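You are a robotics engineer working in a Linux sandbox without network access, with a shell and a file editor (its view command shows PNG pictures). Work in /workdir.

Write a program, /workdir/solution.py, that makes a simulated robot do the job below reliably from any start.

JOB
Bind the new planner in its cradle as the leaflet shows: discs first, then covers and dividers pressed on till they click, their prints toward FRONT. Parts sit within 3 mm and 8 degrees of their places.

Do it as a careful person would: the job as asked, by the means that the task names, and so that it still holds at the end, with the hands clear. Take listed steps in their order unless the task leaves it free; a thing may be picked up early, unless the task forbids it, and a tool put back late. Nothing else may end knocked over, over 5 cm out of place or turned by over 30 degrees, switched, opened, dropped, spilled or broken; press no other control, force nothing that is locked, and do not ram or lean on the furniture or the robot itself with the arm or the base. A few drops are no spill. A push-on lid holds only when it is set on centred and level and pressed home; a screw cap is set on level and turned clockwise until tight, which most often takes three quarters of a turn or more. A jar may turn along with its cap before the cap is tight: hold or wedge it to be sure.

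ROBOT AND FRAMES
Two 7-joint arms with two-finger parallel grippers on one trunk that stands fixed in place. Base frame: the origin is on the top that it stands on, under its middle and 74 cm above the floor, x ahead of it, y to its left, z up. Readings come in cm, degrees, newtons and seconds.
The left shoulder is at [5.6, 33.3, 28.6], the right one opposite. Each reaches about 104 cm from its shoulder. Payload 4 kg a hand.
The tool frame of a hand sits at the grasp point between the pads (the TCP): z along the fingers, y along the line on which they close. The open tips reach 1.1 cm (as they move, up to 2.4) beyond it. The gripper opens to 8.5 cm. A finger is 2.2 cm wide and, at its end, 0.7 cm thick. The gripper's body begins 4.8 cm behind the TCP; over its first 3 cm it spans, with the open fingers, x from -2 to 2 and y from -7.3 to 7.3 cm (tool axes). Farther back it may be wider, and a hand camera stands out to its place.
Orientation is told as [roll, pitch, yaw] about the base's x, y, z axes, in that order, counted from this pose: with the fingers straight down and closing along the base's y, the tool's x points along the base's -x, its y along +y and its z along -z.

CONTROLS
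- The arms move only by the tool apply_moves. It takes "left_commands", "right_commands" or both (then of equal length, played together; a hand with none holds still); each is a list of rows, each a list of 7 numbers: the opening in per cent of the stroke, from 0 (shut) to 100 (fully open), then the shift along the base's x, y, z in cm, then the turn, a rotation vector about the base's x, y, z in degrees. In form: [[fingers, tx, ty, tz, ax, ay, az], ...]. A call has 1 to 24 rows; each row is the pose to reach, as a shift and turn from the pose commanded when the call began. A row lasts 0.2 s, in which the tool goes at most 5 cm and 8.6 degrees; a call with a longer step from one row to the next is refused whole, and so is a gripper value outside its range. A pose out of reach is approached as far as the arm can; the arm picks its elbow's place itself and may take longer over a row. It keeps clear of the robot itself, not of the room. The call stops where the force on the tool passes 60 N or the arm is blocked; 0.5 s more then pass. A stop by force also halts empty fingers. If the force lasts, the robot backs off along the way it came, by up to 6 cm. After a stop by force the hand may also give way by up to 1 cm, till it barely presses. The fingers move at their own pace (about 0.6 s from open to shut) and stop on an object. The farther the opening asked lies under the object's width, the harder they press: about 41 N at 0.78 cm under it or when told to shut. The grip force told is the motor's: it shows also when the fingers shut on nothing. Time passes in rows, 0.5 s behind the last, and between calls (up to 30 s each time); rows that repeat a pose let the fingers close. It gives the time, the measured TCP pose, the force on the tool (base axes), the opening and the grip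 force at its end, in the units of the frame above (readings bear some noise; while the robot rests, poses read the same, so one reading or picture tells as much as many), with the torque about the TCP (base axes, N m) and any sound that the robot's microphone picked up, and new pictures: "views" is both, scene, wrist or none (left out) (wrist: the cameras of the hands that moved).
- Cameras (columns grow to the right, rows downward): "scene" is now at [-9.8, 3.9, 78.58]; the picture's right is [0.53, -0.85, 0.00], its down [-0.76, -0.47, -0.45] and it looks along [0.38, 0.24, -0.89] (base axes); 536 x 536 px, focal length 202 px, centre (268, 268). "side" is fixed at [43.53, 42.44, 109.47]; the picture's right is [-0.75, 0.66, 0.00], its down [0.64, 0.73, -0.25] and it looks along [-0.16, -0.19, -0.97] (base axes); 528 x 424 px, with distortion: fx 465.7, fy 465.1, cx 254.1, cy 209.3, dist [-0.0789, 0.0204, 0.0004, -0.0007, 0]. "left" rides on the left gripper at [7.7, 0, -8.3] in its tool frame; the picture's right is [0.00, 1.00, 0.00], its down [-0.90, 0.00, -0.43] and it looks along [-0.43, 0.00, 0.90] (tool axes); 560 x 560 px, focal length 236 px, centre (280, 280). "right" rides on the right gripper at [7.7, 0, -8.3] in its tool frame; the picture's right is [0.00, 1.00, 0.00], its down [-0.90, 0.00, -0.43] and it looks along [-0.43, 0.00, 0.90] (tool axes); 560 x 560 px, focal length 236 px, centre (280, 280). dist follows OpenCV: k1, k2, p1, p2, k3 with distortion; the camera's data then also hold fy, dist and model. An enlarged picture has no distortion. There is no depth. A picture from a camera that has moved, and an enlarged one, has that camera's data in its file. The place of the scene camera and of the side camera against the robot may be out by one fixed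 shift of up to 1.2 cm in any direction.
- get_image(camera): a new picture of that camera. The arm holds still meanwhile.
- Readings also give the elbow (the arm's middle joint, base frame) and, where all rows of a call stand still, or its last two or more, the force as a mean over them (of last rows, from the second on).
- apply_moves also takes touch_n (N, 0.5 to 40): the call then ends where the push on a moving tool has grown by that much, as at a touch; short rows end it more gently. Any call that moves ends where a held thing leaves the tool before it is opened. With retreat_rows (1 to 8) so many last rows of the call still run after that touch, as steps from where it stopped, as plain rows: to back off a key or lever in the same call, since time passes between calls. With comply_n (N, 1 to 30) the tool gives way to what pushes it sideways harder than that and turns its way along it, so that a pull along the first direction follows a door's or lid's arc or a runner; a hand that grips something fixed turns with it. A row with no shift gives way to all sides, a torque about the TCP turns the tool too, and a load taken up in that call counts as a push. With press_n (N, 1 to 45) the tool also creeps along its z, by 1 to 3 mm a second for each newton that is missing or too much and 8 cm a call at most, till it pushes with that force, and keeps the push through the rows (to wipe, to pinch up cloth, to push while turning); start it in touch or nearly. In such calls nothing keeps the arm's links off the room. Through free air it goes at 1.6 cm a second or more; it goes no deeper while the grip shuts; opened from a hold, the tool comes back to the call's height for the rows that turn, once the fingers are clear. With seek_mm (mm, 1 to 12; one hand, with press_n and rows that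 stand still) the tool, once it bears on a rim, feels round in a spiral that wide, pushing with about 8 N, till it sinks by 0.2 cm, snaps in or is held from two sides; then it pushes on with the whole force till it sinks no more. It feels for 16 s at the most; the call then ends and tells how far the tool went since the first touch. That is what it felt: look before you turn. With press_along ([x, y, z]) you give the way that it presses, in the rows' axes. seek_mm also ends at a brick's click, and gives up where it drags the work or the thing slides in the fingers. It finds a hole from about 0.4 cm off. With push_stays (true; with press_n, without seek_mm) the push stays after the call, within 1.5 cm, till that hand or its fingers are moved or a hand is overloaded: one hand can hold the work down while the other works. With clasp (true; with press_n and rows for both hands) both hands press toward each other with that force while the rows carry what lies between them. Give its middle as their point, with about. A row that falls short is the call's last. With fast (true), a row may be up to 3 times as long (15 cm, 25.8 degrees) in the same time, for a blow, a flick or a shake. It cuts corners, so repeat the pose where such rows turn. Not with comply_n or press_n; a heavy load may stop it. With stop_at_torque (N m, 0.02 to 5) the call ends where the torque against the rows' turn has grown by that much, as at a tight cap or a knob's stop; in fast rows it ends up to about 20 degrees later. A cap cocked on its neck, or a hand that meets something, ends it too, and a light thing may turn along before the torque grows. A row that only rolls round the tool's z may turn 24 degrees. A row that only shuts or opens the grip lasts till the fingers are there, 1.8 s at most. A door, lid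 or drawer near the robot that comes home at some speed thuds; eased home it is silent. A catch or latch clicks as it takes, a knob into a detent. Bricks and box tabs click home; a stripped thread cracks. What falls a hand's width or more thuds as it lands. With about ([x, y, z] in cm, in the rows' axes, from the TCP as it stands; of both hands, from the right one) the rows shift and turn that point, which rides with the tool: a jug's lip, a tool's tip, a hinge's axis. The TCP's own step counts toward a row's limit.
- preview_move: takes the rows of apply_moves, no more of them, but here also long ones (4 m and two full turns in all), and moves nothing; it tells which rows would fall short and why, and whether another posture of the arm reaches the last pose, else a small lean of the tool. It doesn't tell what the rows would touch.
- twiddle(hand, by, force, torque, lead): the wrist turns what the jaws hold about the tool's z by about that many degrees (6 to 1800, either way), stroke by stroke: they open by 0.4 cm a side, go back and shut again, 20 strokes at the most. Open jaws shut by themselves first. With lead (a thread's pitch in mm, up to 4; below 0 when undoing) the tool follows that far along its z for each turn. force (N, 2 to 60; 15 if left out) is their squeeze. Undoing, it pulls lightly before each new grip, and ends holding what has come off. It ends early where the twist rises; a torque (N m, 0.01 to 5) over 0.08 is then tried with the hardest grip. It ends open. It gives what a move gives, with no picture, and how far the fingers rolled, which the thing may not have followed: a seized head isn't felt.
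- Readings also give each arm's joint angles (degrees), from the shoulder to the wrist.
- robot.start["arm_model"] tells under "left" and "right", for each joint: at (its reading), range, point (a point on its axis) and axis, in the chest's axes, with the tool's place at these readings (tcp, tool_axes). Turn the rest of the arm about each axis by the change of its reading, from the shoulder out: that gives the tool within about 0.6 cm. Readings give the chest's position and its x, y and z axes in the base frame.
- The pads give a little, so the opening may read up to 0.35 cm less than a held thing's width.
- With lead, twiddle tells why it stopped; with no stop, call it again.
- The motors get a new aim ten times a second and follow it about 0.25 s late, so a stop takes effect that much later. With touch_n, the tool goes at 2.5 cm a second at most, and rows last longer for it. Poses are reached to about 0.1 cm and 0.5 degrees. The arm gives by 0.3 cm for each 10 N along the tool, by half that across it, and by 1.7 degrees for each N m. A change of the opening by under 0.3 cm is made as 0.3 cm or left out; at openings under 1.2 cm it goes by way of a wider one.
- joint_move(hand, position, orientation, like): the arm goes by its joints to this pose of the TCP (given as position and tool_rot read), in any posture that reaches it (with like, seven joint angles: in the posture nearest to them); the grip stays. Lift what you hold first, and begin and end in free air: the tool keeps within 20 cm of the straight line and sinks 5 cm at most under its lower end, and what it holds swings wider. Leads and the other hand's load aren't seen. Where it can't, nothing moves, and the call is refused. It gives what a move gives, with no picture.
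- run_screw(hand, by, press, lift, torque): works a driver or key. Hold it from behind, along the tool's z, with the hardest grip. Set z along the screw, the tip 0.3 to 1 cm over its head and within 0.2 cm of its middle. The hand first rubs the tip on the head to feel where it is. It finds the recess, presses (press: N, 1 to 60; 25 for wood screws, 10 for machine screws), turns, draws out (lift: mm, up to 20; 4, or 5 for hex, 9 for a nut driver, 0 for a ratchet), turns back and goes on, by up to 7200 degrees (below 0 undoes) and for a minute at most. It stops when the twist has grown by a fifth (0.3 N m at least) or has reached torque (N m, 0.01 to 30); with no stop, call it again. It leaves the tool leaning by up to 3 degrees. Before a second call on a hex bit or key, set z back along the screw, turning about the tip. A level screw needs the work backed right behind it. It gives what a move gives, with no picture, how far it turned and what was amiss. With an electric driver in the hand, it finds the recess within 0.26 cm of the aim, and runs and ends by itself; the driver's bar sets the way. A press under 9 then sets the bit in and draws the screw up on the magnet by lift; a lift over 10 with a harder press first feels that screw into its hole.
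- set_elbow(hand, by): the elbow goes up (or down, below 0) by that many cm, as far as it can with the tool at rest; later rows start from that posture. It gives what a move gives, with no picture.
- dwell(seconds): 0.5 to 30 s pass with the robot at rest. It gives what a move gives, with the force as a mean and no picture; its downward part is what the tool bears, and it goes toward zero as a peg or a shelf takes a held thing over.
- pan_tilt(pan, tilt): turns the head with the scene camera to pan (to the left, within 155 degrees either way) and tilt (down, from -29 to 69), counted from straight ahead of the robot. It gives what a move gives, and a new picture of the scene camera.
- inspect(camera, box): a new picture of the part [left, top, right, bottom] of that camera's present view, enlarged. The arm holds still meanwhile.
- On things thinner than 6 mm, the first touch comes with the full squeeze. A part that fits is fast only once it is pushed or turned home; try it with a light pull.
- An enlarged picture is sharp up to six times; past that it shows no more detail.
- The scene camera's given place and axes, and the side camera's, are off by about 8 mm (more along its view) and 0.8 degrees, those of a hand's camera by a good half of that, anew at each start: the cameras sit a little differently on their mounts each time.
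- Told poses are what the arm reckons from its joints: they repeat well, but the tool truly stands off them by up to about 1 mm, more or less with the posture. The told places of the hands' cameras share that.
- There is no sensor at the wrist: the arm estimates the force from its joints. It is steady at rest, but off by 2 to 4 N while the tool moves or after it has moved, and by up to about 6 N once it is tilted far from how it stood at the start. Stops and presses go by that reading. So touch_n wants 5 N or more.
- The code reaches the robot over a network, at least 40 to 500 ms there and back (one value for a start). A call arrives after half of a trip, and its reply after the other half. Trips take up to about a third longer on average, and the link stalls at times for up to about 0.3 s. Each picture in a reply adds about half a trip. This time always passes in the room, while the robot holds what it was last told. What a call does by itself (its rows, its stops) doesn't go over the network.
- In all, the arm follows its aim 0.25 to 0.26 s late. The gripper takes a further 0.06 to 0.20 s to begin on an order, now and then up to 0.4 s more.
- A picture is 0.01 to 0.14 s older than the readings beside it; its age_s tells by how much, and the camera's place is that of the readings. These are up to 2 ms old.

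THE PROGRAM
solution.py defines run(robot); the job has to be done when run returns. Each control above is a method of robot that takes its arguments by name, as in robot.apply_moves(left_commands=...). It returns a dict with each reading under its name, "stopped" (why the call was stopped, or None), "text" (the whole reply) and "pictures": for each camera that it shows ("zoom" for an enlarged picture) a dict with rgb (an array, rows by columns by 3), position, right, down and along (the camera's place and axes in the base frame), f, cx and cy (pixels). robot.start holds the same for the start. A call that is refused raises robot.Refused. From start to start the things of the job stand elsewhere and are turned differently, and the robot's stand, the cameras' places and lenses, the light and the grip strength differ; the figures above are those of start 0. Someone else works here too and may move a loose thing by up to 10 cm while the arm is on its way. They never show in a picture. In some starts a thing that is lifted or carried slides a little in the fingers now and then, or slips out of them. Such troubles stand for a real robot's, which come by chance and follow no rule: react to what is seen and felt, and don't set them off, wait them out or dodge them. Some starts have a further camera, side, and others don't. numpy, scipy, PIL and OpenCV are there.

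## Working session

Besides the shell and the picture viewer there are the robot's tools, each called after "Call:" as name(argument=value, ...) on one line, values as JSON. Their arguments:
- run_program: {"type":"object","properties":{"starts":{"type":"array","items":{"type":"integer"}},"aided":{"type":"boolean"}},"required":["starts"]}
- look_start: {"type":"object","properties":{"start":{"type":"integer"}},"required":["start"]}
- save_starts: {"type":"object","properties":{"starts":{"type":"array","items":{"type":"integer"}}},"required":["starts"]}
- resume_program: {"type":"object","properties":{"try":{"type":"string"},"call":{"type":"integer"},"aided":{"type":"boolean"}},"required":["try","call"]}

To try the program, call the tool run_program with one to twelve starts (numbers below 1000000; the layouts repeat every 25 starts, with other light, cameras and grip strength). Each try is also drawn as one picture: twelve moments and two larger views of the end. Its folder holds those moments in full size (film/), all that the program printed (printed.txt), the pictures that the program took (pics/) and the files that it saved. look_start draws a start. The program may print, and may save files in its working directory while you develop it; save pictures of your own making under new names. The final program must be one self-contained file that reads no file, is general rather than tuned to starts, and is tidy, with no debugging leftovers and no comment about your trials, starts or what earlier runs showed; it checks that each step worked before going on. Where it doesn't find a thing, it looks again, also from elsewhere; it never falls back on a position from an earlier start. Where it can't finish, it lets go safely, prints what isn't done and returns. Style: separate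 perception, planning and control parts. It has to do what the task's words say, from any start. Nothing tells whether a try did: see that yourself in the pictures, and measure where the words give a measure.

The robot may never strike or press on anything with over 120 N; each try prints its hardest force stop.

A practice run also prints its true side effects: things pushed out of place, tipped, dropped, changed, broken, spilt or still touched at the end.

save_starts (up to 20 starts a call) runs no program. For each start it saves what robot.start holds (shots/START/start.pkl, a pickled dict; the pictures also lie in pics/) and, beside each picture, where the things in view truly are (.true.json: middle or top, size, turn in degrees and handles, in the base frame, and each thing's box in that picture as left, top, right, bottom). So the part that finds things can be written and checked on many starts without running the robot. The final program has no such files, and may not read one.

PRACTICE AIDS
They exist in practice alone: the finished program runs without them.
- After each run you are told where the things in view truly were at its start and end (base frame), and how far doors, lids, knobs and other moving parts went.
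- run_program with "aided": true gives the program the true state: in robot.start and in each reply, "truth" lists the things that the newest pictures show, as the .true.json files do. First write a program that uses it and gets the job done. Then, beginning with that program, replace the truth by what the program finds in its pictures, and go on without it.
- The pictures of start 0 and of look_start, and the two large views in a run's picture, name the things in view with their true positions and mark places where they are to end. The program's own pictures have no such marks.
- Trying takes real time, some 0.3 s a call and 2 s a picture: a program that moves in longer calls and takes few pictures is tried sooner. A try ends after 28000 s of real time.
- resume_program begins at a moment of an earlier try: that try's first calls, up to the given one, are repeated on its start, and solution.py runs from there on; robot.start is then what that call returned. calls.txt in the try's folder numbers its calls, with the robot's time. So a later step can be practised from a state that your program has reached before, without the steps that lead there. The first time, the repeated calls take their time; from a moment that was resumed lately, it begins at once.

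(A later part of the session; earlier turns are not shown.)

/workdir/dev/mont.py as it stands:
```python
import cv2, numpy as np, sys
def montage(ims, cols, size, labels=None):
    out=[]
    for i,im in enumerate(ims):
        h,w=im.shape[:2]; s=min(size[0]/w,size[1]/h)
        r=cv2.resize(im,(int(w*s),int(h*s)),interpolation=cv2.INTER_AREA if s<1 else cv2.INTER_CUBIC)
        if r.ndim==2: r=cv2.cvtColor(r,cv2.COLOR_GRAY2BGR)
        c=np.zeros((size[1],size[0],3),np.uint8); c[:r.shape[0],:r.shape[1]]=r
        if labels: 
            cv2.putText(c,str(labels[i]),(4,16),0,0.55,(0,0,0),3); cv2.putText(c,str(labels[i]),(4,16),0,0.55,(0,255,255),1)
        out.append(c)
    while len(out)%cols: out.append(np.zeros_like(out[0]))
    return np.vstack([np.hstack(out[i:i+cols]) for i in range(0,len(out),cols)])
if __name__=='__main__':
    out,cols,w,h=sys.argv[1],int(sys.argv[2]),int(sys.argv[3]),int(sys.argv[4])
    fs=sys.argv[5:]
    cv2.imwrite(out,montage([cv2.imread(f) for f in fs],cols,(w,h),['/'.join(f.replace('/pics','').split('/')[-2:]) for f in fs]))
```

```bash
cd /workdir; cat > dev/summ.py <<'E'
import pickle, json, glob, sys
import numpy as np
for s in range(25):
    d=pickle.load(open(f'shots/{s}/start.pkl','rb'))
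    t=[]
    for f in glob.glob(f'shots/{s}/pics/*.true.json'):
        for x in json.load(open(f))['things']:
            if not any(y['centre']==x['centre'] for y in t): t.append(x)
    g={x['name']:x for x in t}
    def loc(x,b):
        a=np.radians(b['yaw']); p=np.array(x['centre'][:2])-b['centre'][:2]
        return (round(float(p@[np.cos(a),np.sin(a)])),round(float(p@[-np.sin(a),np.cos(a)])))
    print(s, 'L',d['left_position'],d['left_tool_rot'],'R',d['right_position'],d['right_tool_rot'],'head',d.get('head pan, tilt'), 'f',[(v['f']) for k,v in d['pictures'].items()], d['pictures']['scene']['position'])
    print('   ',[(k,g[k]['centre'][:2],g[k]['yaw']) for k in g if 'disc' not in k[-4:] and 'divider' not in k and 'cover' not in k[-5:]], d['arm_model']['left']['point'][0], ''.join(x['name'][0] for x in sorted([x for x in t if 'binding disc' in x['name']],key=lambda x:loc(x,g['disc board']))), ''.join(x['name'][0] for x in sorted([x for x in t if x['size'][1]<0.5],key=lambda x:x['centre'][0])), set(x['yaw'] for x in t if x['size'][1]<0.5))
E
python3 dev/summ.py
```

```text
0 L [20.84, 78.17, 28.87] [0.0, 0.0, 0.0] R [37.63, 0.62, 27.25] [0.0, 0.0, 0.0] head [32.1, 63.1] f [202.3, 236.3, 236.3, 465.7] [-9.8   3.9  78.58]
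    [('binding cradle', [18.0, 23.0], 90.0), ('disc board', [21.4, -8.0], 92.0), ('cover rack', [21.1, 54.0], 73.0)] [6.0, 33.0, -12.83] rggrrgg odfpn {73.0}
1 L [6.81, 80.52, 30.52] [0.1, -0.1, 0.0] R [45.16, 8.3, 26.18] [0.1, 0.0, 0.2] head None f [558.5, 236.3, 236.3, 350.5] [33.8  90.33 92.05]
    [('binding cradle', [18.0, 33.0], 90.0), ('disc board', [21.9, 1.9], 99.0), ('cover rack', [21.7, 63.4], 121.0)] [6.0, 33.0, -12.83] rggrrgg odfpn {121.0}
2 L [54.25, -3.22, 32.64] [0.0, 0.0, 0.0] R [16.86, -66.29, 33.0] [0.0, 0.0, 0.0] head None f [433.8, 236.3, 236.3, 541.1] [ 64.24 -62.42  86.88]
    [('binding cradle', [18.0, -27.0], 90.0), ('disc board', [22.0, -58.0], 90.0)] [6.0, 33.0, -12.83] rggrrgg odfpn {81.0}
3 L [37.67, -0.89, 25.31] [0.0, 0.0, 0.1] R [20.72, -78.16, 26.18] [0.0, 0.0, 0.0] head None f [736.3, 236.3, 236.3, 386.7] [ 75.85 -91.41 117.54]
    [('binding cradle', [18.0, -27.0], 90.0), ('cover rack', [21.4, 3.7], 82.0), ('disc board', [22.1, -58.5], 89.0)] [6.0, 33.0, -12.83] rggrrgg odfpn {82.0}
4 L [45.27, -8.01, 31.14] [0.0, 0.1, 0.0] R [17.17, -66.17, 34.89] [0.0, 0.0, 0.0] head None f [525.2, 236.3, 236.3, 541.1] [ 28.78 -96.29  69.41]
    [('binding cradle', [18.0, -27.0], 90.0), ('disc board', [21.8, -58.1], 94.0), ('cover rack', [22.2, 3.4], 96.0)] [6.0, 33.0, -12.83] rggrrgg odfpn {96.0}
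5 L [20.62, 78.13, 29.2] [0.0, 0.0, 0.0] R [37.34, 4.87, 31.17] [0.1, 0.1, -0.1] head None f [736.3, 236.3, 236.3, 397.3] [ 71.67 128.17  85.16]
    [('binding cradle', [18.0, 33.0], 90.0), ('cover rack', [22.8, 62.1], 76.0), ('disc board', [21.7, 2.3], 94.0)] [6.0, 33.0, -12.83] rggrrgg odfpn {76.0}
6 L [53.67, -8.44, 29.02] [0.0, 0.1, 0.0] R [6.89, -67.94, 34.28] [0.0, 0.0, 0.0] head None f [475.7, 236.3, 236.3, 409.1] [ 51.27 -77.66  88.97]
    [('binding cradle', [18.0, -32.0], 90.0), ('disc board', [22.1, -63.6], 89.0), ('cover rack', [21.7, 0.3], 92.0)] [6.0, 33.0, -12.83] rggrrgg odfpn {92.0}
7 L [37.48, -4.06, 25.26] [0.0, 0.0, 0.1] R [20.93, -78.16, 29.38] [-0.1, 0.0, 0.1] head [-26.5, 68.8] f [258.9, 236.3, 236.3, 393.4] [-10.27  -2.86  77.9 ]
    [('binding cradle', [18.0, -27.0], 90.0), ('cover rack', [21.3, 0.2], 73.0), ('disc board', [22.6, -56.6], 101.0)] [6.0, 33.0, -12.83] rggrrgg odfpn {73.0}
8 L [16.68, 66.21, 35.77] [0.0, 0.0, 0.0] R [37.31, 4.62, 28.21] [0.0, 0.1, 0.0] head None f [736.3, 236.3, 236.3, 422.2] [ 88.34 -37.89  89.73]
    [('binding cradle', [18.0, 33.0], 90.0), ('disc board', [22.3, 2.0], 102.0), ('cover rack', [21.8, 60.2], 70.0)] [6.0, 33.0, -12.83] rggrrgg odfpn {70.0}
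9 L [6.74, 68.02, 32.44] [0.0, 0.0, 0.0] R [37.19, 5.68, 22.75] [0.0, 0.0, 0.0] head None f [736.3, 236.3, 236.3, 387.6] [111.68 -59.67 114.1 ]
    [('binding cradle', [18.0, 33.0], 90.0), ('disc board', [22.4, 2.5], 98.0), ('cover rack', [21.6, 64.2], 81.0), ('binding leaflet', [-12.5, 37.1], 97.0)] [6.0, 33.0, -12.83] rggrrgg odfpn {81.0}
10 L [37.54, -2.49, 25.84] [0.0, 0.0, 0.0] R [6.19, -67.65, 35.19] [-0.1, 0.0, 0.0] head None f [523.8, 236.3, 236.3, 409.2] [ 23.93 -98.66  73.83]
    [('binding cradle', [18.0, -32.0], 90.0), ('cover rack', [21.7, -2.3], 94.0), ('disc board', [21.9, -63.5], 99.0)] [6.0, 33.0, -12.83] rggrrgg odfpn {94.0}
11 L [37.27, -5.18, 25.13] [0.0, 0.0, 0.0] R [16.76, -66.29, 32.43] [-0.1, 0.1, -0.2] head None f [473.7, 236.3, 236.3, 405.5] [ 70.99 -83.28  63.11]
    [('binding cradle', [18.0, -27.0], 90.0), ('cover rack', [22.6, 3.0], 101.0), ('disc board', [22.8, -56.9], 93.0)] [6.0, 33.0, -12.83] rggrrgg odfpn {101.0}
12 L [20.81, 78.08, 27.36] [-0.1, 0.0, 0.0] R [37.61, 1.28, 26.6] [0.1, 0.0, -0.1] head None f [719.2, 236.3, 236.3, 400.5] [ 81.31 116.97  92.34]
    [('binding cradle', [18.0, 33.0], 90.0), ('disc board', [22.8, 3.6], 93.0), ('cover rack', [21.8, 62.2], 103.0)] [6.0, 33.0, -12.83] rggrrgg odfpn {103.0}
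13 L [37.63, -0.71, 26.78] [0.0, 0.0, 0.0] R [6.25, -67.74, 34.94] [0.0, 0.0, 0.0] head None f [527.6, 236.3, 236.3, 434.9] [  42.01 -102.24   64.21]
    [('binding cradle', [18.0, -32.0], 90.0), ('cover rack', [23.0, -4.1], 113.0), ('disc board', [22.0, -63.0], 90.0)] [6.0, 33.0, -12.83] rggrrgg odfpn {113.0}
14 L [45.26, -7.84, 31.82] [0.1, 0.0, 0.0] R [16.72, -66.26, 34.47] [0.0, 0.0, 0.0] head None f [528.0, 236.3, 236.3, 541.1] [ 54.   -79.35  83.35]
    [('binding cradle', [18.0, -32.0], 90.0), ('disc board', [22.5, -63.2], 95.0), ('cover rack', [22.4, -4.1], 81.0)] [6.0, 33.0, -12.83] rggrrgg odfpn {81.0}
15 L [37.36, -4.17, 27.85] [0.0, 0.1, 0.0] R [20.5, -78.07, 28.65] [0.0, 0.1, 0.0] head None f [425.1, 236.3, 236.3, 440.7] [ 76.64 -78.36  73.93]
    [('binding cradle', [18.0, -32.0], 90.0), ('cover rack', [22.4, -0.7], 96.0), ('disc board', [22.4, -62.6], 87.0)] [6.0, 33.0, -12.83] rggrrgg odfpn {96.0}
16 L [54.21, -3.61, 32.25] [0.0, 0.0, 0.0] R [16.74, -66.24, 34.37] [0.0, 0.0, 0.0] head None f [531.2, 236.3, 236.3, 428.2] [ 54.04 -78.75  81.79]
    [('binding cradle', [18.0, -27.0], 90.0), ('disc board', [22.0, -58.0], 90.0)] [6.0, 33.0, -12.83] rggrrgg odfpn {116.0}
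17 L [37.5, -2.91, 24.79] [0.0, 0.0, 0.0] R [20.52, -78.09, 26.84] [0.0, 0.0, 0.0] head None f [714.5, 236.3, 236.3, 541.1] [  91.72 -111.99   83.53]
    [('binding cradle', [18.0, -32.0], 90.0), ('cover rack', [22.6, -5.3], 109.0), ('disc board', [22.5, -61.7], 101.0)] [6.0, 33.0, -12.83] rggrrgg odfpn {109.0}
18 L [20.57, 78.12, 27.37] [0.0, 0.0, 0.0] R [37.48, 3.46, 26.54] [0.0, 0.1, -0.1] head None f [736.3, 236.3, 236.3, 538.6] [113.09 115.31 131.36]
    [('binding cradle', [18.0, 33.0], 90.0), ('disc board', [22.0, 2.0], 90.0), ('cover rack', [21.7, 62.8], 87.0)] [6.0, 33.0, -12.83] rggrrgg odfpn {87.0}
19 L [45.33, -7.46, 35.73] [0.0, 0.1, -0.1] R [20.7, -78.17, 28.41] [0.1, 0.1, -0.1] head None f [736.3, 236.3, 236.3, 418.8] [  77.15 -110.25  101.39]
    [('binding cradle', [18.0, -27.0], 90.0), ('disc board', [21.5, -58.4], 93.0), ('cover rack', [21.4, -1.4], 83.0)] [6.0, 33.0, -12.83] rggrrgg odfpn {83.0}
20 L [37.18, -5.82, 32.31] [0.0, 0.0, 0.0] R [16.65, -66.21, 31.35] [0.0, 0.0, 0.0] head None f [736.3, 236.3, 236.3, 414.8] [ 66.76 -89.77 112.96]
    [('binding cradle', [18.0, -27.0], 90.0), ('disc board', [22.7, -58.5], 83.0), ('cover rack', [23.0, 2.8], 95.0)] [6.0, 33.0, -12.83] rggrrgg odfpn {95.0}
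21 L [37.58, -0.73, 26.33] [0.0, 0.1, 0.0] R [6.68, -67.99, 34.44] [0.1, 0.0, 0.0] head None f [736.3, 236.3, 236.3, 376.3] [  71.48 -120.35  144.45]
    [('binding cradle', [18.0, -32.0], 90.0), ('cover rack', [22.7, -3.5], 81.0), ('disc board', [21.7, -63.4], 90.0)] [6.0, 33.0, -12.83] rggrrgg odfpn {81.0}
22 L [37.25, -4.97, 34.47] [0.0, 0.0, 0.0] R [20.88, -78.17, 26.5] [-0.1, 0.0, 0.0] head [-31.7, 66.8] f [246.8, 236.3, 236.3, 392.4] [-10.27  -3.54  78.13]
    [('binding cradle', [18.0, -27.0], 90.0), ('disc board', [22.6, -58.0], 78.0), ('cover rack', [22.6, 1.7], 92.0)] [6.0, 33.0, -12.83] rggrrgg odfpn {92.0}
23 L [20.72, 78.12, 26.21] [0.0, -0.1, -0.1] R [37.47, 2.6, 34.02] [0.0, 0.0, 0.1] head None f [736.3, 236.3, 236.3, 416.5] [ 48.12 105.28 117.93]
    [('binding cradle', [18.0, 33.0], 90.0), ('cover rack', [22.9, 59.6], 90.0), ('disc board', [21.7, 1.8], 94.0)] [6.0, 33.0, -12.83] rggrrgg odfpn {90.0}
24 L [54.22, -4.13, 34.39] [-0.3, 0.0, -0.1] R [20.59, -78.12, 31.01] [0.0, 0.0, 0.0] head None f [736.3, 236.3, 236.3, 457.8] [  71.42 -104.11  111.92]
    [('binding cradle', [18.0, -27.0], 90.0), ('disc board', [22.0, -57.6], 94.0)] [6.0, 33.0, -12.83] rggrrgg odfpn {87.0}
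```

```bash
cd /workdir; cat > dev/lib0.py <<'E'
import numpy as np, cv2, pickle, json
from scipy.spatial.transform import Rotation as Rot
R0=np.diag([-1.,1,-1])
def rpy(r=0,p=0,y=0): return Rot.from_euler('xyz',[r,p,y],degrees=True).as_matrix()@R0
def to_rpy(R): return Rot.from_matrix(R@R0).as_euler('xyz',degrees=True)
class Bot:
    def __init__(s,robot):
        s.r=robot; s.last=robot.start
        s.cmd={h:s.pose(h) for h in('left','right')}
        s.grip={h:min(100,s.last[h+'_finger_gap']/8.5*100) for h in('left','right')}
        s.n=0
    def pose(s,h): return np.array(s.last[h+'_position'],float), rpy(*s.last[h+'_tool_rot'])
    def rows(s,h,p,R,g,step=4.5,astep=8,hold=0):
        p0,Rc=s.cmd[h]; d=np.array(p)-p0; rv=Rot.from_matrix(R@Rc.T).as_rotvec(degrees=True)
        n=max(1,int(np.ceil(max(np.linalg.norm(d)/step,np.linalg.norm(rv)/astep))))
        r=[[float(g),*map(float,d*k/n),*map(float,rv*k/n)] for k in range(1,n+1)]
        return r+[r[-1]]*hold
    def move(s,h,p=None,R=None,g=None,step=4.5,astep=8,hold=0,**kw):
        p=s.cmd[h][0] if p is None else np.array(p,float); R=s.cmd[h][1] if R is None else R
        g=s.grip[h] if g is None else g
        rows=s.rows(h,p,R,g,step,astep,hold)
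        while len(rows)>24:
            m=rows[19]; p0,Rc=s.cmd[h]
            r=s.move(h,p0+m[1:4],Rot.from_rotvec(m[4:],degrees=True).as_matrix()@Rc,g,step,astep,**{k:v for k,v in kw.items() if k!='views'})
            if r['stopped']: return r
            rows=s.rows(h,p,R,g,step,astep,hold)
        r=s.r.apply_moves(**{h+'_commands':rows},**kw); s.last=r; s.grip[h]=g
        s.cmd[h]=(p,R)
        if r['stopped'] or 'press_n' in kw or 'comply_n' in kw: s.cmd[h]=s.pose(h)
        print(h,'->',np.round(p,2),np.round(to_rpy(R),1),'at',r[h+'_position'],r[h+'_tool_rot'],'F',r[h+'_ft_force'],'T',r[h+'_torque'],'gap',r[h+'_finger_gap'],r[h+'_finger_force'],'q',r[h+'_joint angles'],r['stopped'],[l for l in r['text'].split('\n') if not l.startswith(('left_','right_','time_s','chest','head','truth'))])
        return r
    def jmove(s,h,p,R,like=None):
        kw={} if like is None else {'like':[float(x) for x in like]}
        r=s.r.joint_move(hand=h,position=[float(x) for x in p],orientation=[float(x) for x in to_rpy(R)],**kw); s.last=r; s.cmd[h]=(np.array(p,float),R)
        print(h,'J->',p,'at',r[h+'_position'],r[h+'_tool_rot'],r[h+'_joint angles'],r['stopped'])
        return r
    def save(s,name,pic):
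        pickle.dump(pic,open(f'{name}.pkl','wb')); cv2.imwrite(f'{name}.png',pic['rgb'][...,::-1])
    def pic(s,cam,name=None):
        r=s.r.get_image(camera=cam); p=r['pictures'][cam]
        if name: s.save(name,p)
        return p
    def zoom(s,cam,box,name=None):
        r=s.r.inspect(camera=cam,box=[int(x) for x in box]); p=r['pictures']['zoom']
        if name: s.save(name,p)
        return p
def proj(pic,P):
    d=np.asarray(P,float)-pic['position']; z=d@pic['along']
    return np.stack([pic['cx']+pic['f']*(d@pic['right'])/z,pic['cy']+pic['f']*(d@pic['down'])/z],-1)
E
cat > dev/e1.py <<'E'
def run(robot):
    b=Bot(robot)
    print([m for m in dir(robot) if not m.startswith('_')])
    b.move('right',[45,-25,35])
    sc=robot.start['pictures']['scene']
    u=proj(sc,[-12.5,37,15])
    z=b.zoom('scene',[u[0]-90,u[1]-90,u[0]+90,u[1]+90],'leaf')
    print({k:(v if k!='rgb' else v.shape) for k,v in z.items()})
    u=proj(sc,[18,33,3])
    z=b.zoom('scene',[u[0]-50,u[1]-50,u[0]+50,u[1]+50],'crad')
    b.move('right',[35,10,35],rpy(0,0,0))
    b.move('right',[25,15,30],rpy(0,60,0))
    b.pic('right','r1')
    z=b.zoom('right',[200,0,500,300],'r1z')
    print({k:(v if k!='rgb' else v.shape) for k,v in z.items()})
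    b.move('right',[22,33,22],rpy(0,0,0))
    b.move('right',[22,33,12],rpy(0,0,0))
    p=b.pic('right','r2')
    u=proj(p,[18,33,3])
    b.zoom('right',[u[0]-170,max(0,u[1]-100),u[0]+170,u[1]+100],'r2z')
    b.move('right',[35,10,35],rpy(0,0,0))
    b.move('left',[25,62,40],rpy(0,0,0))
    b.move('left',[15,55,30],rpy(0,60,0))
    b.pic('left','l1')
E
cat dev/lib0.py dev/e1.py > solution.py
```

```text
(no output)
```

Call:
run_program(starts=[9], aided=true)

```text
start 9: the program ran to its end; ended at 22 s after 15 calls; force stops 0; side effects: none; picture: runs/003_start9/film.png
truly, at the start (base frame, cm): binding cradle middle [18.0, 33.0, 3.6], turned 90.0 degrees; gold binding disc middle [25.5, 9.7, 3.0], turned -172.0 degrees; red binding disc middle [27.4, -3.7, 3.0], turned -172.0 degrees; gold binding disc middle [17.9, 6.4, 3.0], turned -172.0 degrees; red binding disc middle [18.5, 1.9, 3.0], turned -172.0 degrees; gold binding disc middle [26.7, 0.8, 3.0], turned -172.0 degrees; red binding disc middle [26.1, 5.2, 3.0], turned -172.0 degrees; gold binding disc middle [19.1, -2.5, 3.0], turned -172.0 degrees; plain cover middle [25.9, 63.5, 7.2], turned 81.0 degrees; december divider middle [17.6, 64.9, 7.4], turned 81.0 degrees; november divider middle [29.7, 62.9, 7.3], turned 81.0 degrees; october divider middle [13.1, 65.6, 7.4], turned 81.0 degrees; floral cover middle [21.7, 64.2, 7.2], turned 81.0 degrees; disc board middle [22.4, 2.5, 1.0], turned 98.0 degrees; cover rack middle [21.6, 64.2, 1.7], turned 81.0 degrees; binding leaflet middle [-12.5, 37.1, 13.3], turned 97.0 degrees
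truly, at the end (base frame, cm): binding cradle middle [18.0, 33.0, 3.6], turned 90.0 degrees; gold binding disc middle [25.5, 9.7, 3.0], turned -172.0 degrees; red binding disc middle [27.4, -3.7, 3.0], turned -172.0 degrees; gold binding disc middle [17.9, 6.4, 3.0], turned -172.0 degrees; red binding disc middle [18.5, 1.9, 3.0], turned -172.0 degrees; gold binding disc middle [26.7, 0.8, 3.0], turned -172.0 degrees; red binding disc middle [26.1, 5.2, 3.0], turned -172.0 degrees; gold binding disc middle [19.1, -2.5, 3.0], turned -172.0 degrees; plain cover middle [25.9, 63.5, 7.2], turned 81.0 degrees; december divider middle [17.6, 64.9, 7.4], turned 81.0 degrees; november divider middle [29.7, 62.9, 7.3], turned 81.0 degrees; october divider middle [13.1, 65.6, 7.4], turned 81.0 degrees; floral cover middle [21.7, 64.2, 7.2], turned 81.0 degrees; cover rack middle [21.6, 64.2, 1.7], turned 81.0 degrees; binding leaflet middle [-12.5, 37.1, 13.3], turned 97.0 degrees
.7, 7.8, 85.4, -1.6, 83.0, 170.1] None ["right joints allow a turn about the tool's z of: [360.0, -10.0]"]
{'position': array([111.68, -59.67, 114.1 ]), 'right': array([0.7416, 0.6709, 0.    ]), 'down': array([ 0.4098, -0.453 , -0.7917]), 'along': array([-0.5311,  0.5871, -0.6109]), 'f': 2192.6, 'cx': 595.6, 'cy': 464.5, 'age_s': 0.042, 'rgb': (536, 536, 3)}
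right -> [35. 10. 35.] [0. 0. 0.] at [35.06, 9.91, 35.02] [0.0, 0.0, 0.0] F [1.3, 0.8, -0.2] T [-0.24, 0.17, -0.06] gap 8.5 0.0 q [53.3, 29.2, -4.7, 59.8, 2.3, 91.1, 122.6] None ["right joints allow a turn about the tool's z of: [330.0, -60.0]"]
right -> [25. 15. 30.] [ 0. 60.  0.] at [24.97, 15.01, 30.03] [-0.1, 60.0, -0.2] F [3.9, 1.0, 0.5] T [0.0, 0.11, 0.12] gap 8.5 0.0 q [40.5, 58.6, -18.1, 42.9, -34.3, 115.3, 119.4] None ["right joints allow a turn about the tool's z of: [290.0, -60.0]"]
{'position': array([28.3 , 15.05, 40.84]), 'right': array([ 1.3e-03,  1.0e+00, -7.0e-04]), 'down': array([ 0.8246, -0.0015, -0.5658]), 'along': array([-5.658e-01,  1.000e-04, -8.246e-01]), 'f': 441.1, 'cx': 149.3, 'cy': 522.7, 'age_s': 0.019, 'rgb': (560, 560, 3)}
right -> [22. 33. 22.] [0. 0. 0.] at [21.94, 32.99, 22.1] [0.1, 0.0, 0.1] F [0.8, -0.4, 0.8] T [0.05, 0.12, 0.1] gap 8.5 0.1 q [77.0, 60.3, 4.0, 23.0, -3.5, 96.7, 104.6] None ["right joints allow a turn about the tool's z of: [290.0, -70.0]"]
right -> [22. 33. 12.] [0. 0. 0.] at [22.01, 33.0, 21.51] [0.2, 0.1, 0.0] F [0.7, -0.8, 2.0] T [0.07, 0.1, 0.16] gap 8.5 0.0 q [76.9, 60.2, 3.9, 24.3, -3.5, 95.4, 104.7] None ['right hand out of reach, approached as far as the arm can: row 1 (row 1: the arm would meet the other arm; short by 2.8 cm and 0.0 degrees)', "right joints allow a turn about the tool's z of: [290.0, 0.0]"]
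right -> [35. 10. 35.] [0. 0. 0.] at [35.0, 10.12, 44.44] [0.1, 0.1, 0.0] F [-0.1, -0.7, 1.7] T [0.15, -0.11, -0.03] gap 8.5 0.1 q [57.5, 32.4, 4.5, 36.5, -2.8, 111.1, 125.4] None ["right joints allow a turn about the tool's z of: [310.0, -50.0]"]
left -> [25. 62. 40.] [0. 0. 0.] at [24.92, 62.08, 40.06] [0.0, 0.0, 0.0] F [-0.6, -0.1, -1.6] T [0.05, -0.07, -0.08] gap 8.5 0.1 q [-48.6, 4.2, 9.4, 85.0, -0.7, 90.9, -122.0] None ["left joints allow a turn about the tool's z of: [300.0, -50.0]"]
left -> [15. 55. 30.] [ 0. 60.  0.] at [14.92, 55.01, 30.0] [0.3, 60.1, 0.1] F [-0.8, 0.1, -0.3] T [0.07, 0.05, 0.04] gap 8.5 0.0 q [-29.9, 26.0, 2.6, 105.8, 27.7, 102.0, -155.3] None ["left joints allow a turn about the tool's z of: [350.0, -160.0]"]
```

```bash
cd /workdir; ls -R runs/003_start9 | head -70; head -c 1500 runs/003_start9/printed.txt; cat runs/003_start9/calls.txt | cut -c1-200
```

```text
runs/003_start9:
calls.txt
crad.pkl
crad.png
film
film.png
l1.pkl
l1.png
leaf.pkl
leaf.png
pics
printed.txt
r1.pkl
r1.png
r1z.pkl
r1z.png
r2.pkl
r2.png
r2z.pkl
r2z.png
solution.py

runs/003_start9/film:
00_0s.png
01_0s.png
02_7s.png
03_7s.png
04_7s.png
05_12s.png
06_12s.png
07_19s.png
08_19s.png
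09_19s.png
10_22s.png
11_22s.png

runs/003_start9/pics:
000_left.json
000_left.png
000_right.json
000_right.png
000_scene.json
000_scene.png
000_side.json
000_side.png
002_zoom.json
002_zoom.png
003_zoom.json
003_zoom.png
007_right.json
007_right.png
008_zoom.json
008_zoom.png
012_right.json
012_right.png
013_zoom.json
013_zoom.png
018_left.json
018_left.png
['Refused', 'start']
right -> [ 45. -25.  35.] [0. 0. 0.] at [45.01, -24.88, 34.98] [0.0, 0.0, 0.0] F [0.2, 0.0, 1.4] T [0.04, 0.04, -0.02] gap 8.5 0.0 q [17.7, 11.7, 7.8, 85.4, -1.6, 83.0, 170.1] None ["right joints allow a turn about the tool's z of: [360.0, -10.0]"]
{'position': array([111.68, -59.67, 114.1 ]), 'right': array([0.7416, 0.6709, 0.    ]), 'down': array([ 0.4098, -0.453 , -0.7917]), 'along': array([-0.5311,  0.5871, -0.6109]), 'f': 2192.6, 'cx': 595.6, 'cy': 464.5, 'age_s': 0.042, 'rgb': (536, 536, 3)}
right -> [35. 10. 35.] [0. 0. 0.] at [35.06, 9.91, 35.02] [0.0, 0.0, 0.0] F [1.3, 0.8, -0.2] T [-0.24, 0.17, -0.06] gap 8.5 0.0 q [53.3, 29.2, -4.7, 59.8, 2.3, 91.1, 122.6] None ["right joints allow a turn about the tool's z of: [330.0, -60.0]"]
right -> [25. 15. 30.] [ 0. 60.  0.] at [24.97, 15.01, 30.03] [-0.1, 60.0, -0.2] F [3.9, 1.0, 0.5] T [0.0, 0.11, 0.12] gap 8.5 0.0 q [40.5, 58.6, -18.1, 42.9, -34.3, 115.3, 119.4] None ["right joints allow a turn about the tool's z of: [290.0, -60.0]"]
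{'position': array([28.3 , 15.05, 40.84]), 'right': array([ 1.3e-03,  1.0e+00, -7.0e-04]), 'down': array([ 0.8246, -0.0015, -0.5658]), 'along': array([-5.658e-01,  1.000e-04, -8.246e-01]), 'f': 441.1, 'cx': 149.3, 'cy': 522.7, 'age_s': 0.019, 'rgb': (560, 560, 3)}
right -> [22. 33. 22.] [0. 0. 0.] at [21.94, 32.99, 22.1] [0.1, 0.0, 0.1] F [0.8, -0.4, 0.8] T [0.05, 0.12, 0.1] gap 8.5 0.1 q [77.0, 60.3, 4.0, 23.0, -3.5, 96.7, 104.6] None ["right joints allow a turn about the1 3.0 s apply_moves
2 3.1 s inspect
3 3.4 s inspect
4 6.6 s apply_moves
5 9.6 s apply_moves
6 9.8 s get_image
7 10.0 s inspect
8 12.4 s apply_moves
9 13.3 s apply_moves
10 13.4 s get_image
11 13.7 s inspect
12 16.8 s apply_moves
13 19.2 s apply_moves
14 21.4 s apply_moves
15 21.6 s get_image
```

```bash
cd /workdir; r=runs/003_start9; python3 dev/mont.py dev/m.png 3 640 640 $r/leaf.png $r/crad.png $r/r1z.png $r/r2.png $r/r2z.png $r/l1.png
```

```text
(no output)
```

View /workdir/dev/m.png

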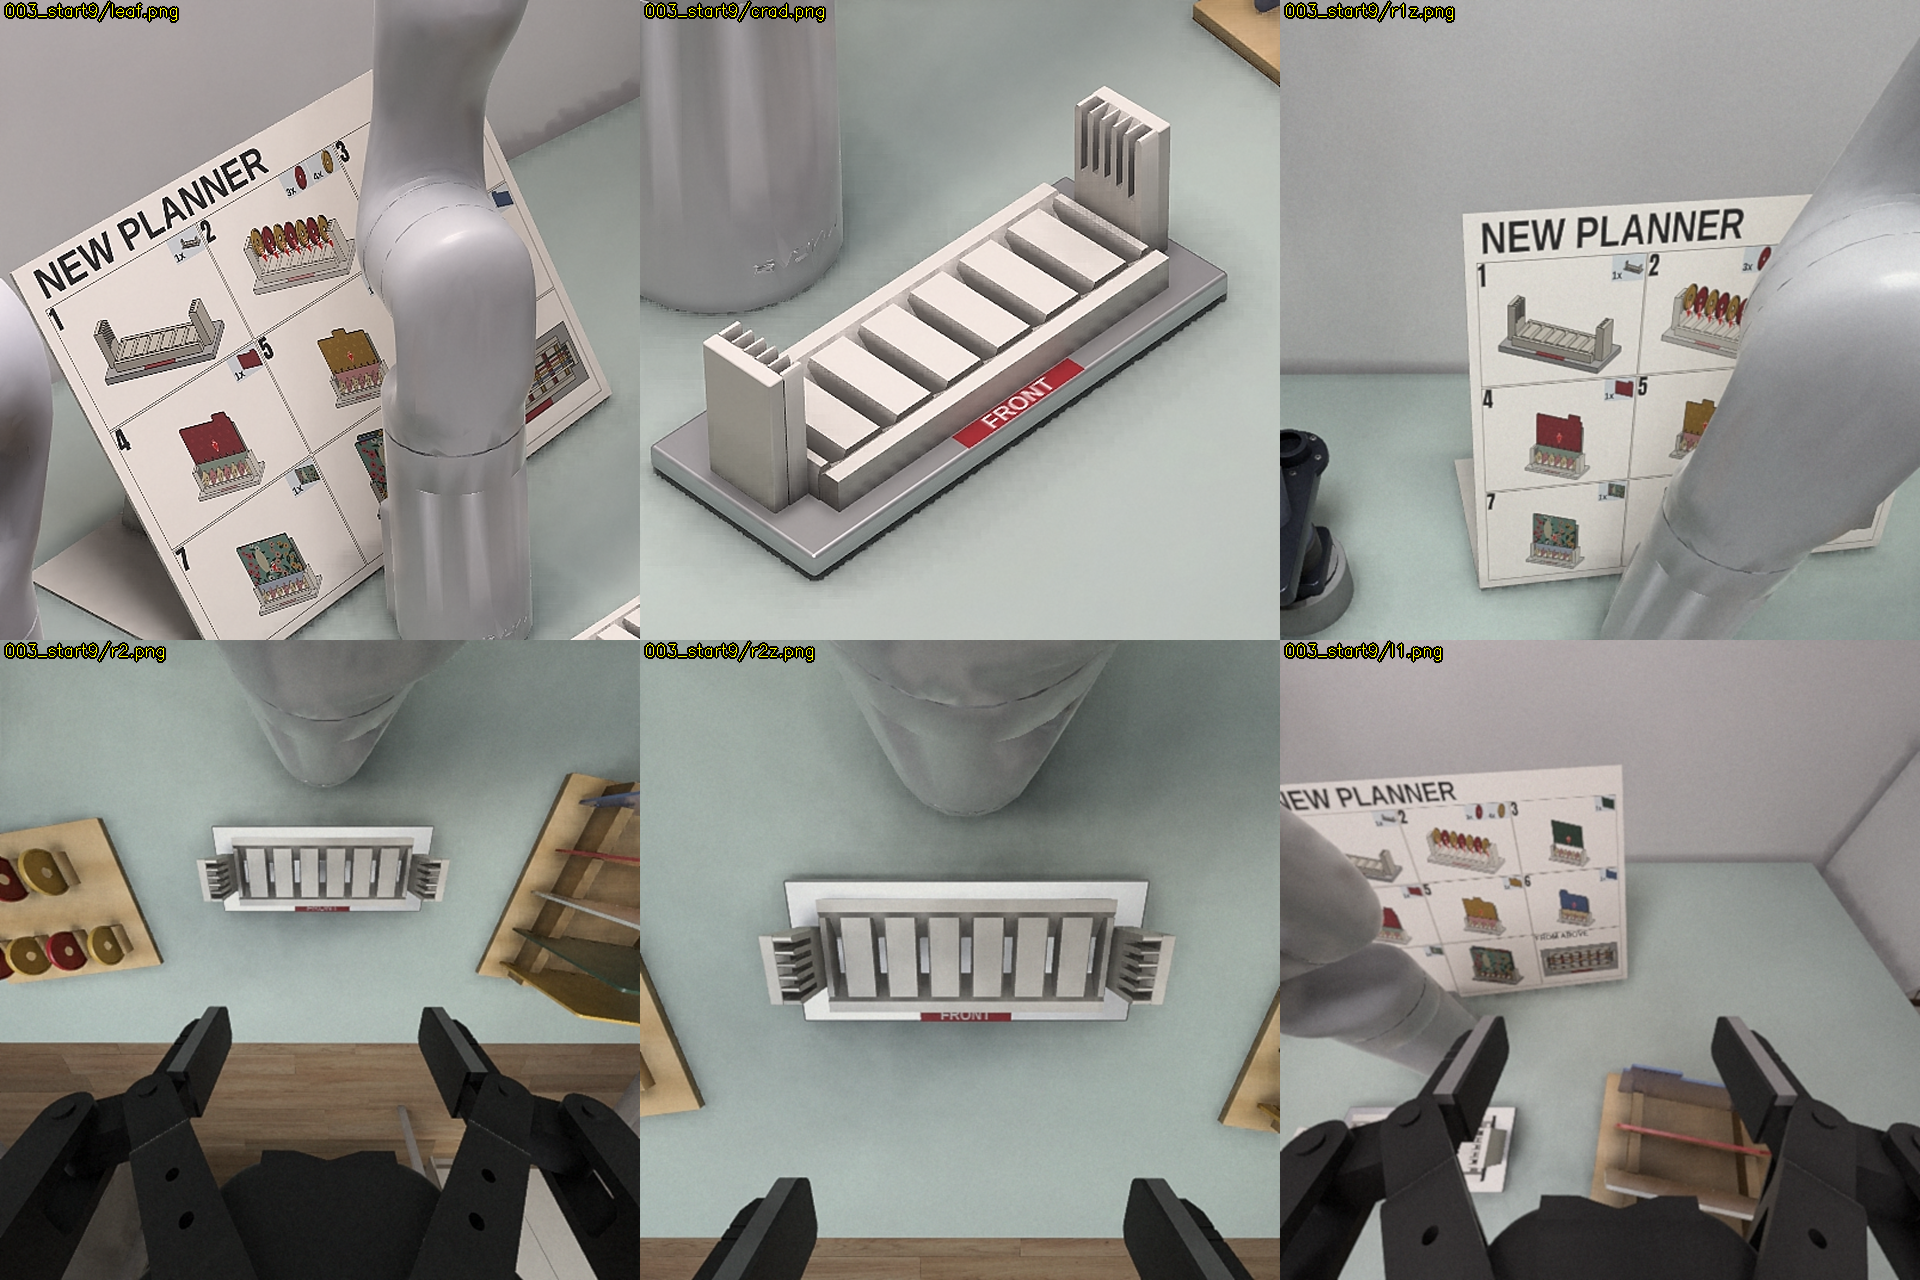

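```bash
cd /workdir; cat > dev/e2.py <<'E'
def run(robot):
    b=Bot(robot)
    b.move('right',[45,-25,35])
    b.move('left',[25,62,40],rpy(0,0,0))
    b.move('left',[15,55,30],rpy(0,60,0))
    b.move('left',[3,50,18],rpy(0,70,20))
    p=b.pic('left','l1')
    a=np.radians(97); ex=np.array([np.cos(a),np.sin(a),0])
    for i,(u,v) in enumerate([(110,60),(230,60),(110,170),(230,170),(110,270),(230,270)]):
        b.zoom('left',[u,v,u+150,v+150],f'lz{i}')
    sc=robot.start['pictures']['scene']
    b.move('left',[15,65,40],rpy(0,0,0))
    u=proj(sc,[21.6,64,7])
    z=b.zoom('scene',[u[0]-60,u[1]-60,u[0]+60,u[1]+60],'rack')
    u=proj(sc,[22.4,2.5,2])
    z=b.zoom('scene',[u[0]-55,u[1]-55,u[0]+55,u[1]+55],'board')
E
cat dev/lib0.py dev/e2.py > solution.py
```

```text
(no output)
```

Call:
run_program(starts=[9], aided=true)

```text
start 9: the program ran to its end; ended at 14 s after 14 calls; force stops 0; side effects: none; picture: runs/004_start9/film.png
truly, at the start (base frame, cm): binding cradle middle [18.0, 33.0, 3.6], turned 90.0 degrees; gold binding disc middle [25.5, 9.7, 3.0], turned -172.0 degrees; red binding disc middle [27.4, -3.7, 3.0], turned -172.0 degrees; gold binding disc middle [17.9, 6.4, 3.0], turned -172.0 degrees; red binding disc middle [18.5, 1.9, 3.0], turned -172.0 degrees; gold binding disc middle [26.7, 0.8, 3.0], turned -172.0 degrees; red binding disc middle [26.1, 5.2, 3.0], turned -172.0 degrees; gold binding disc middle [19.1, -2.5, 3.0], turned -172.0 degrees; plain cover middle [25.9, 63.5, 7.2], turned 81.0 degrees; december divider middle [17.6, 64.9, 7.4], turned 81.0 degrees; november divider middle [29.7, 62.9, 7.3], turned 81.0 degrees; october divider middle [13.1, 65.6, 7.4], turned 81.0 degrees; floral cover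 middle [21.7, 64.2, 7.2], turned 81.0 degrees; disc board middle [22.4, 2.5, 1.0], turned 98.0 degrees; cover rack middle [21.6, 64.2, 1.7], turned 81.0 degrees; binding leaflet middle [-12.5, 37.1, 13.3], turned 97.0 degrees
truly, at the end (base frame, cm): binding cradle middle [18.0, 33.0, 3.6], turned 90.0 degrees; gold binding disc middle [25.5, 9.7, 3.0], turned -172.0 degrees; red binding disc middle [27.4, -3.7, 3.0], turned -172.0 degrees; gold binding disc middle [17.9, 6.4, 3.0], turned -172.0 degrees; red binding disc middle [18.5, 1.9, 3.0], turned -172.0 degrees; gold binding disc middle [26.7, 0.8, 3.0], turned -172.0 degrees; red binding disc middle [26.1, 5.2, 3.0], turned -172.0 degrees; gold binding disc middle [19.1, -2.5, 3.0], turned -172.0 degrees; plain cover middle [25.9, 63.5, 7.2], turned 81.0 degrees; december divider middle [17.6, 64.9, 7.4], turned 81.0 degrees; november divider middle [29.7, 62.9, 7.3], turned 81.0 degrees; october divider middle [13.1, 65.6, 7.4], turned 81.0 degrees; floral cover middle [21.7, 64.2, 7.2], turned 81.0 degrees; cover rack middle [21.6, 64.2, 1.7], turned 81.0 degrees
right -> [ 45. -25.  35.] [0. 0. 0.] at [45.02, -25.06, 34.99] [0.1, 0.0, -0.1] F [0.1, 1.4, 1.2] T [-0.14, 0.04, 0.0] gap 8.5 0.0 q [17.4, 11.7, 7.8, 85.4, -1.7, 83.0, 170.4] None ["right joints allow a turn about the tool's z of: [360.0, 0.0]"]
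left -> [25. 62. 40.] [0. 0. 0.] at [24.9, 62.03, 40.05] [0.0, 0.0, 0.0] F [-0.5, -0.4, -1.5] T [0.09, -0.02, 0.02] gap 8.5 0.1 q [-48.6, 4.1, 9.4, 85.1, -0.7, 90.8, -122.0] None ["left joints allow a turn about the tool's z of: [300.0, -50.0]"]
left -> [15. 55. 30.] [ 0. 60.  0.] at [14.99, 54.99, 30.07] [0.3, 60.0, 0.2] F [1.2, 1.1, -3.4] T [0.17, 0.49, 0.17] gap 8.5 0.1 q [-29.8, 26.0, 2.7, 105.6, 27.6, 102.1, -155.3] None ["left joints allow a turn about the tool's z of: [350.0, -160.0]"]
left -> [ 3. 50. 18.] [-0. 70. 20.] at [2.96, 49.95, 18.11] [0.0, 70.0, 20.0] F [-0.8, -2.6, -2.3] T [0.11, 0.28, -0.16] gap 8.5 0.1 q [-35.7, 44.0, 17.2, 123.6, 22.0, 77.4, -162.8] None ["left joints allow a turn about the tool's z of: [350.0, -130.0]"]
left -> [15. 65. 40.] [0. 0. 0.] at [14.98, 65.1, 40.15] [0.0, 0.0, 0.1] F [1.4, 0.9, -2.0] T [-0.18, 0.16, -0.07] gap 8.5 0.1 q [-51.1, 2.1, 24.7, 87.2, -0.9, 90.9, -104.2] None ["left joints allow a turn about the tool's z of: [280.0, -70.0]"]
```

```bash
cd /workdir; r=$(ls -d runs/* | tail -1); python3 dev/mont.py dev/m.png 3 600 600 $r/l1.png $r/lz?.png $r/rack.png $r/board.png
```

```text
(no output)
```

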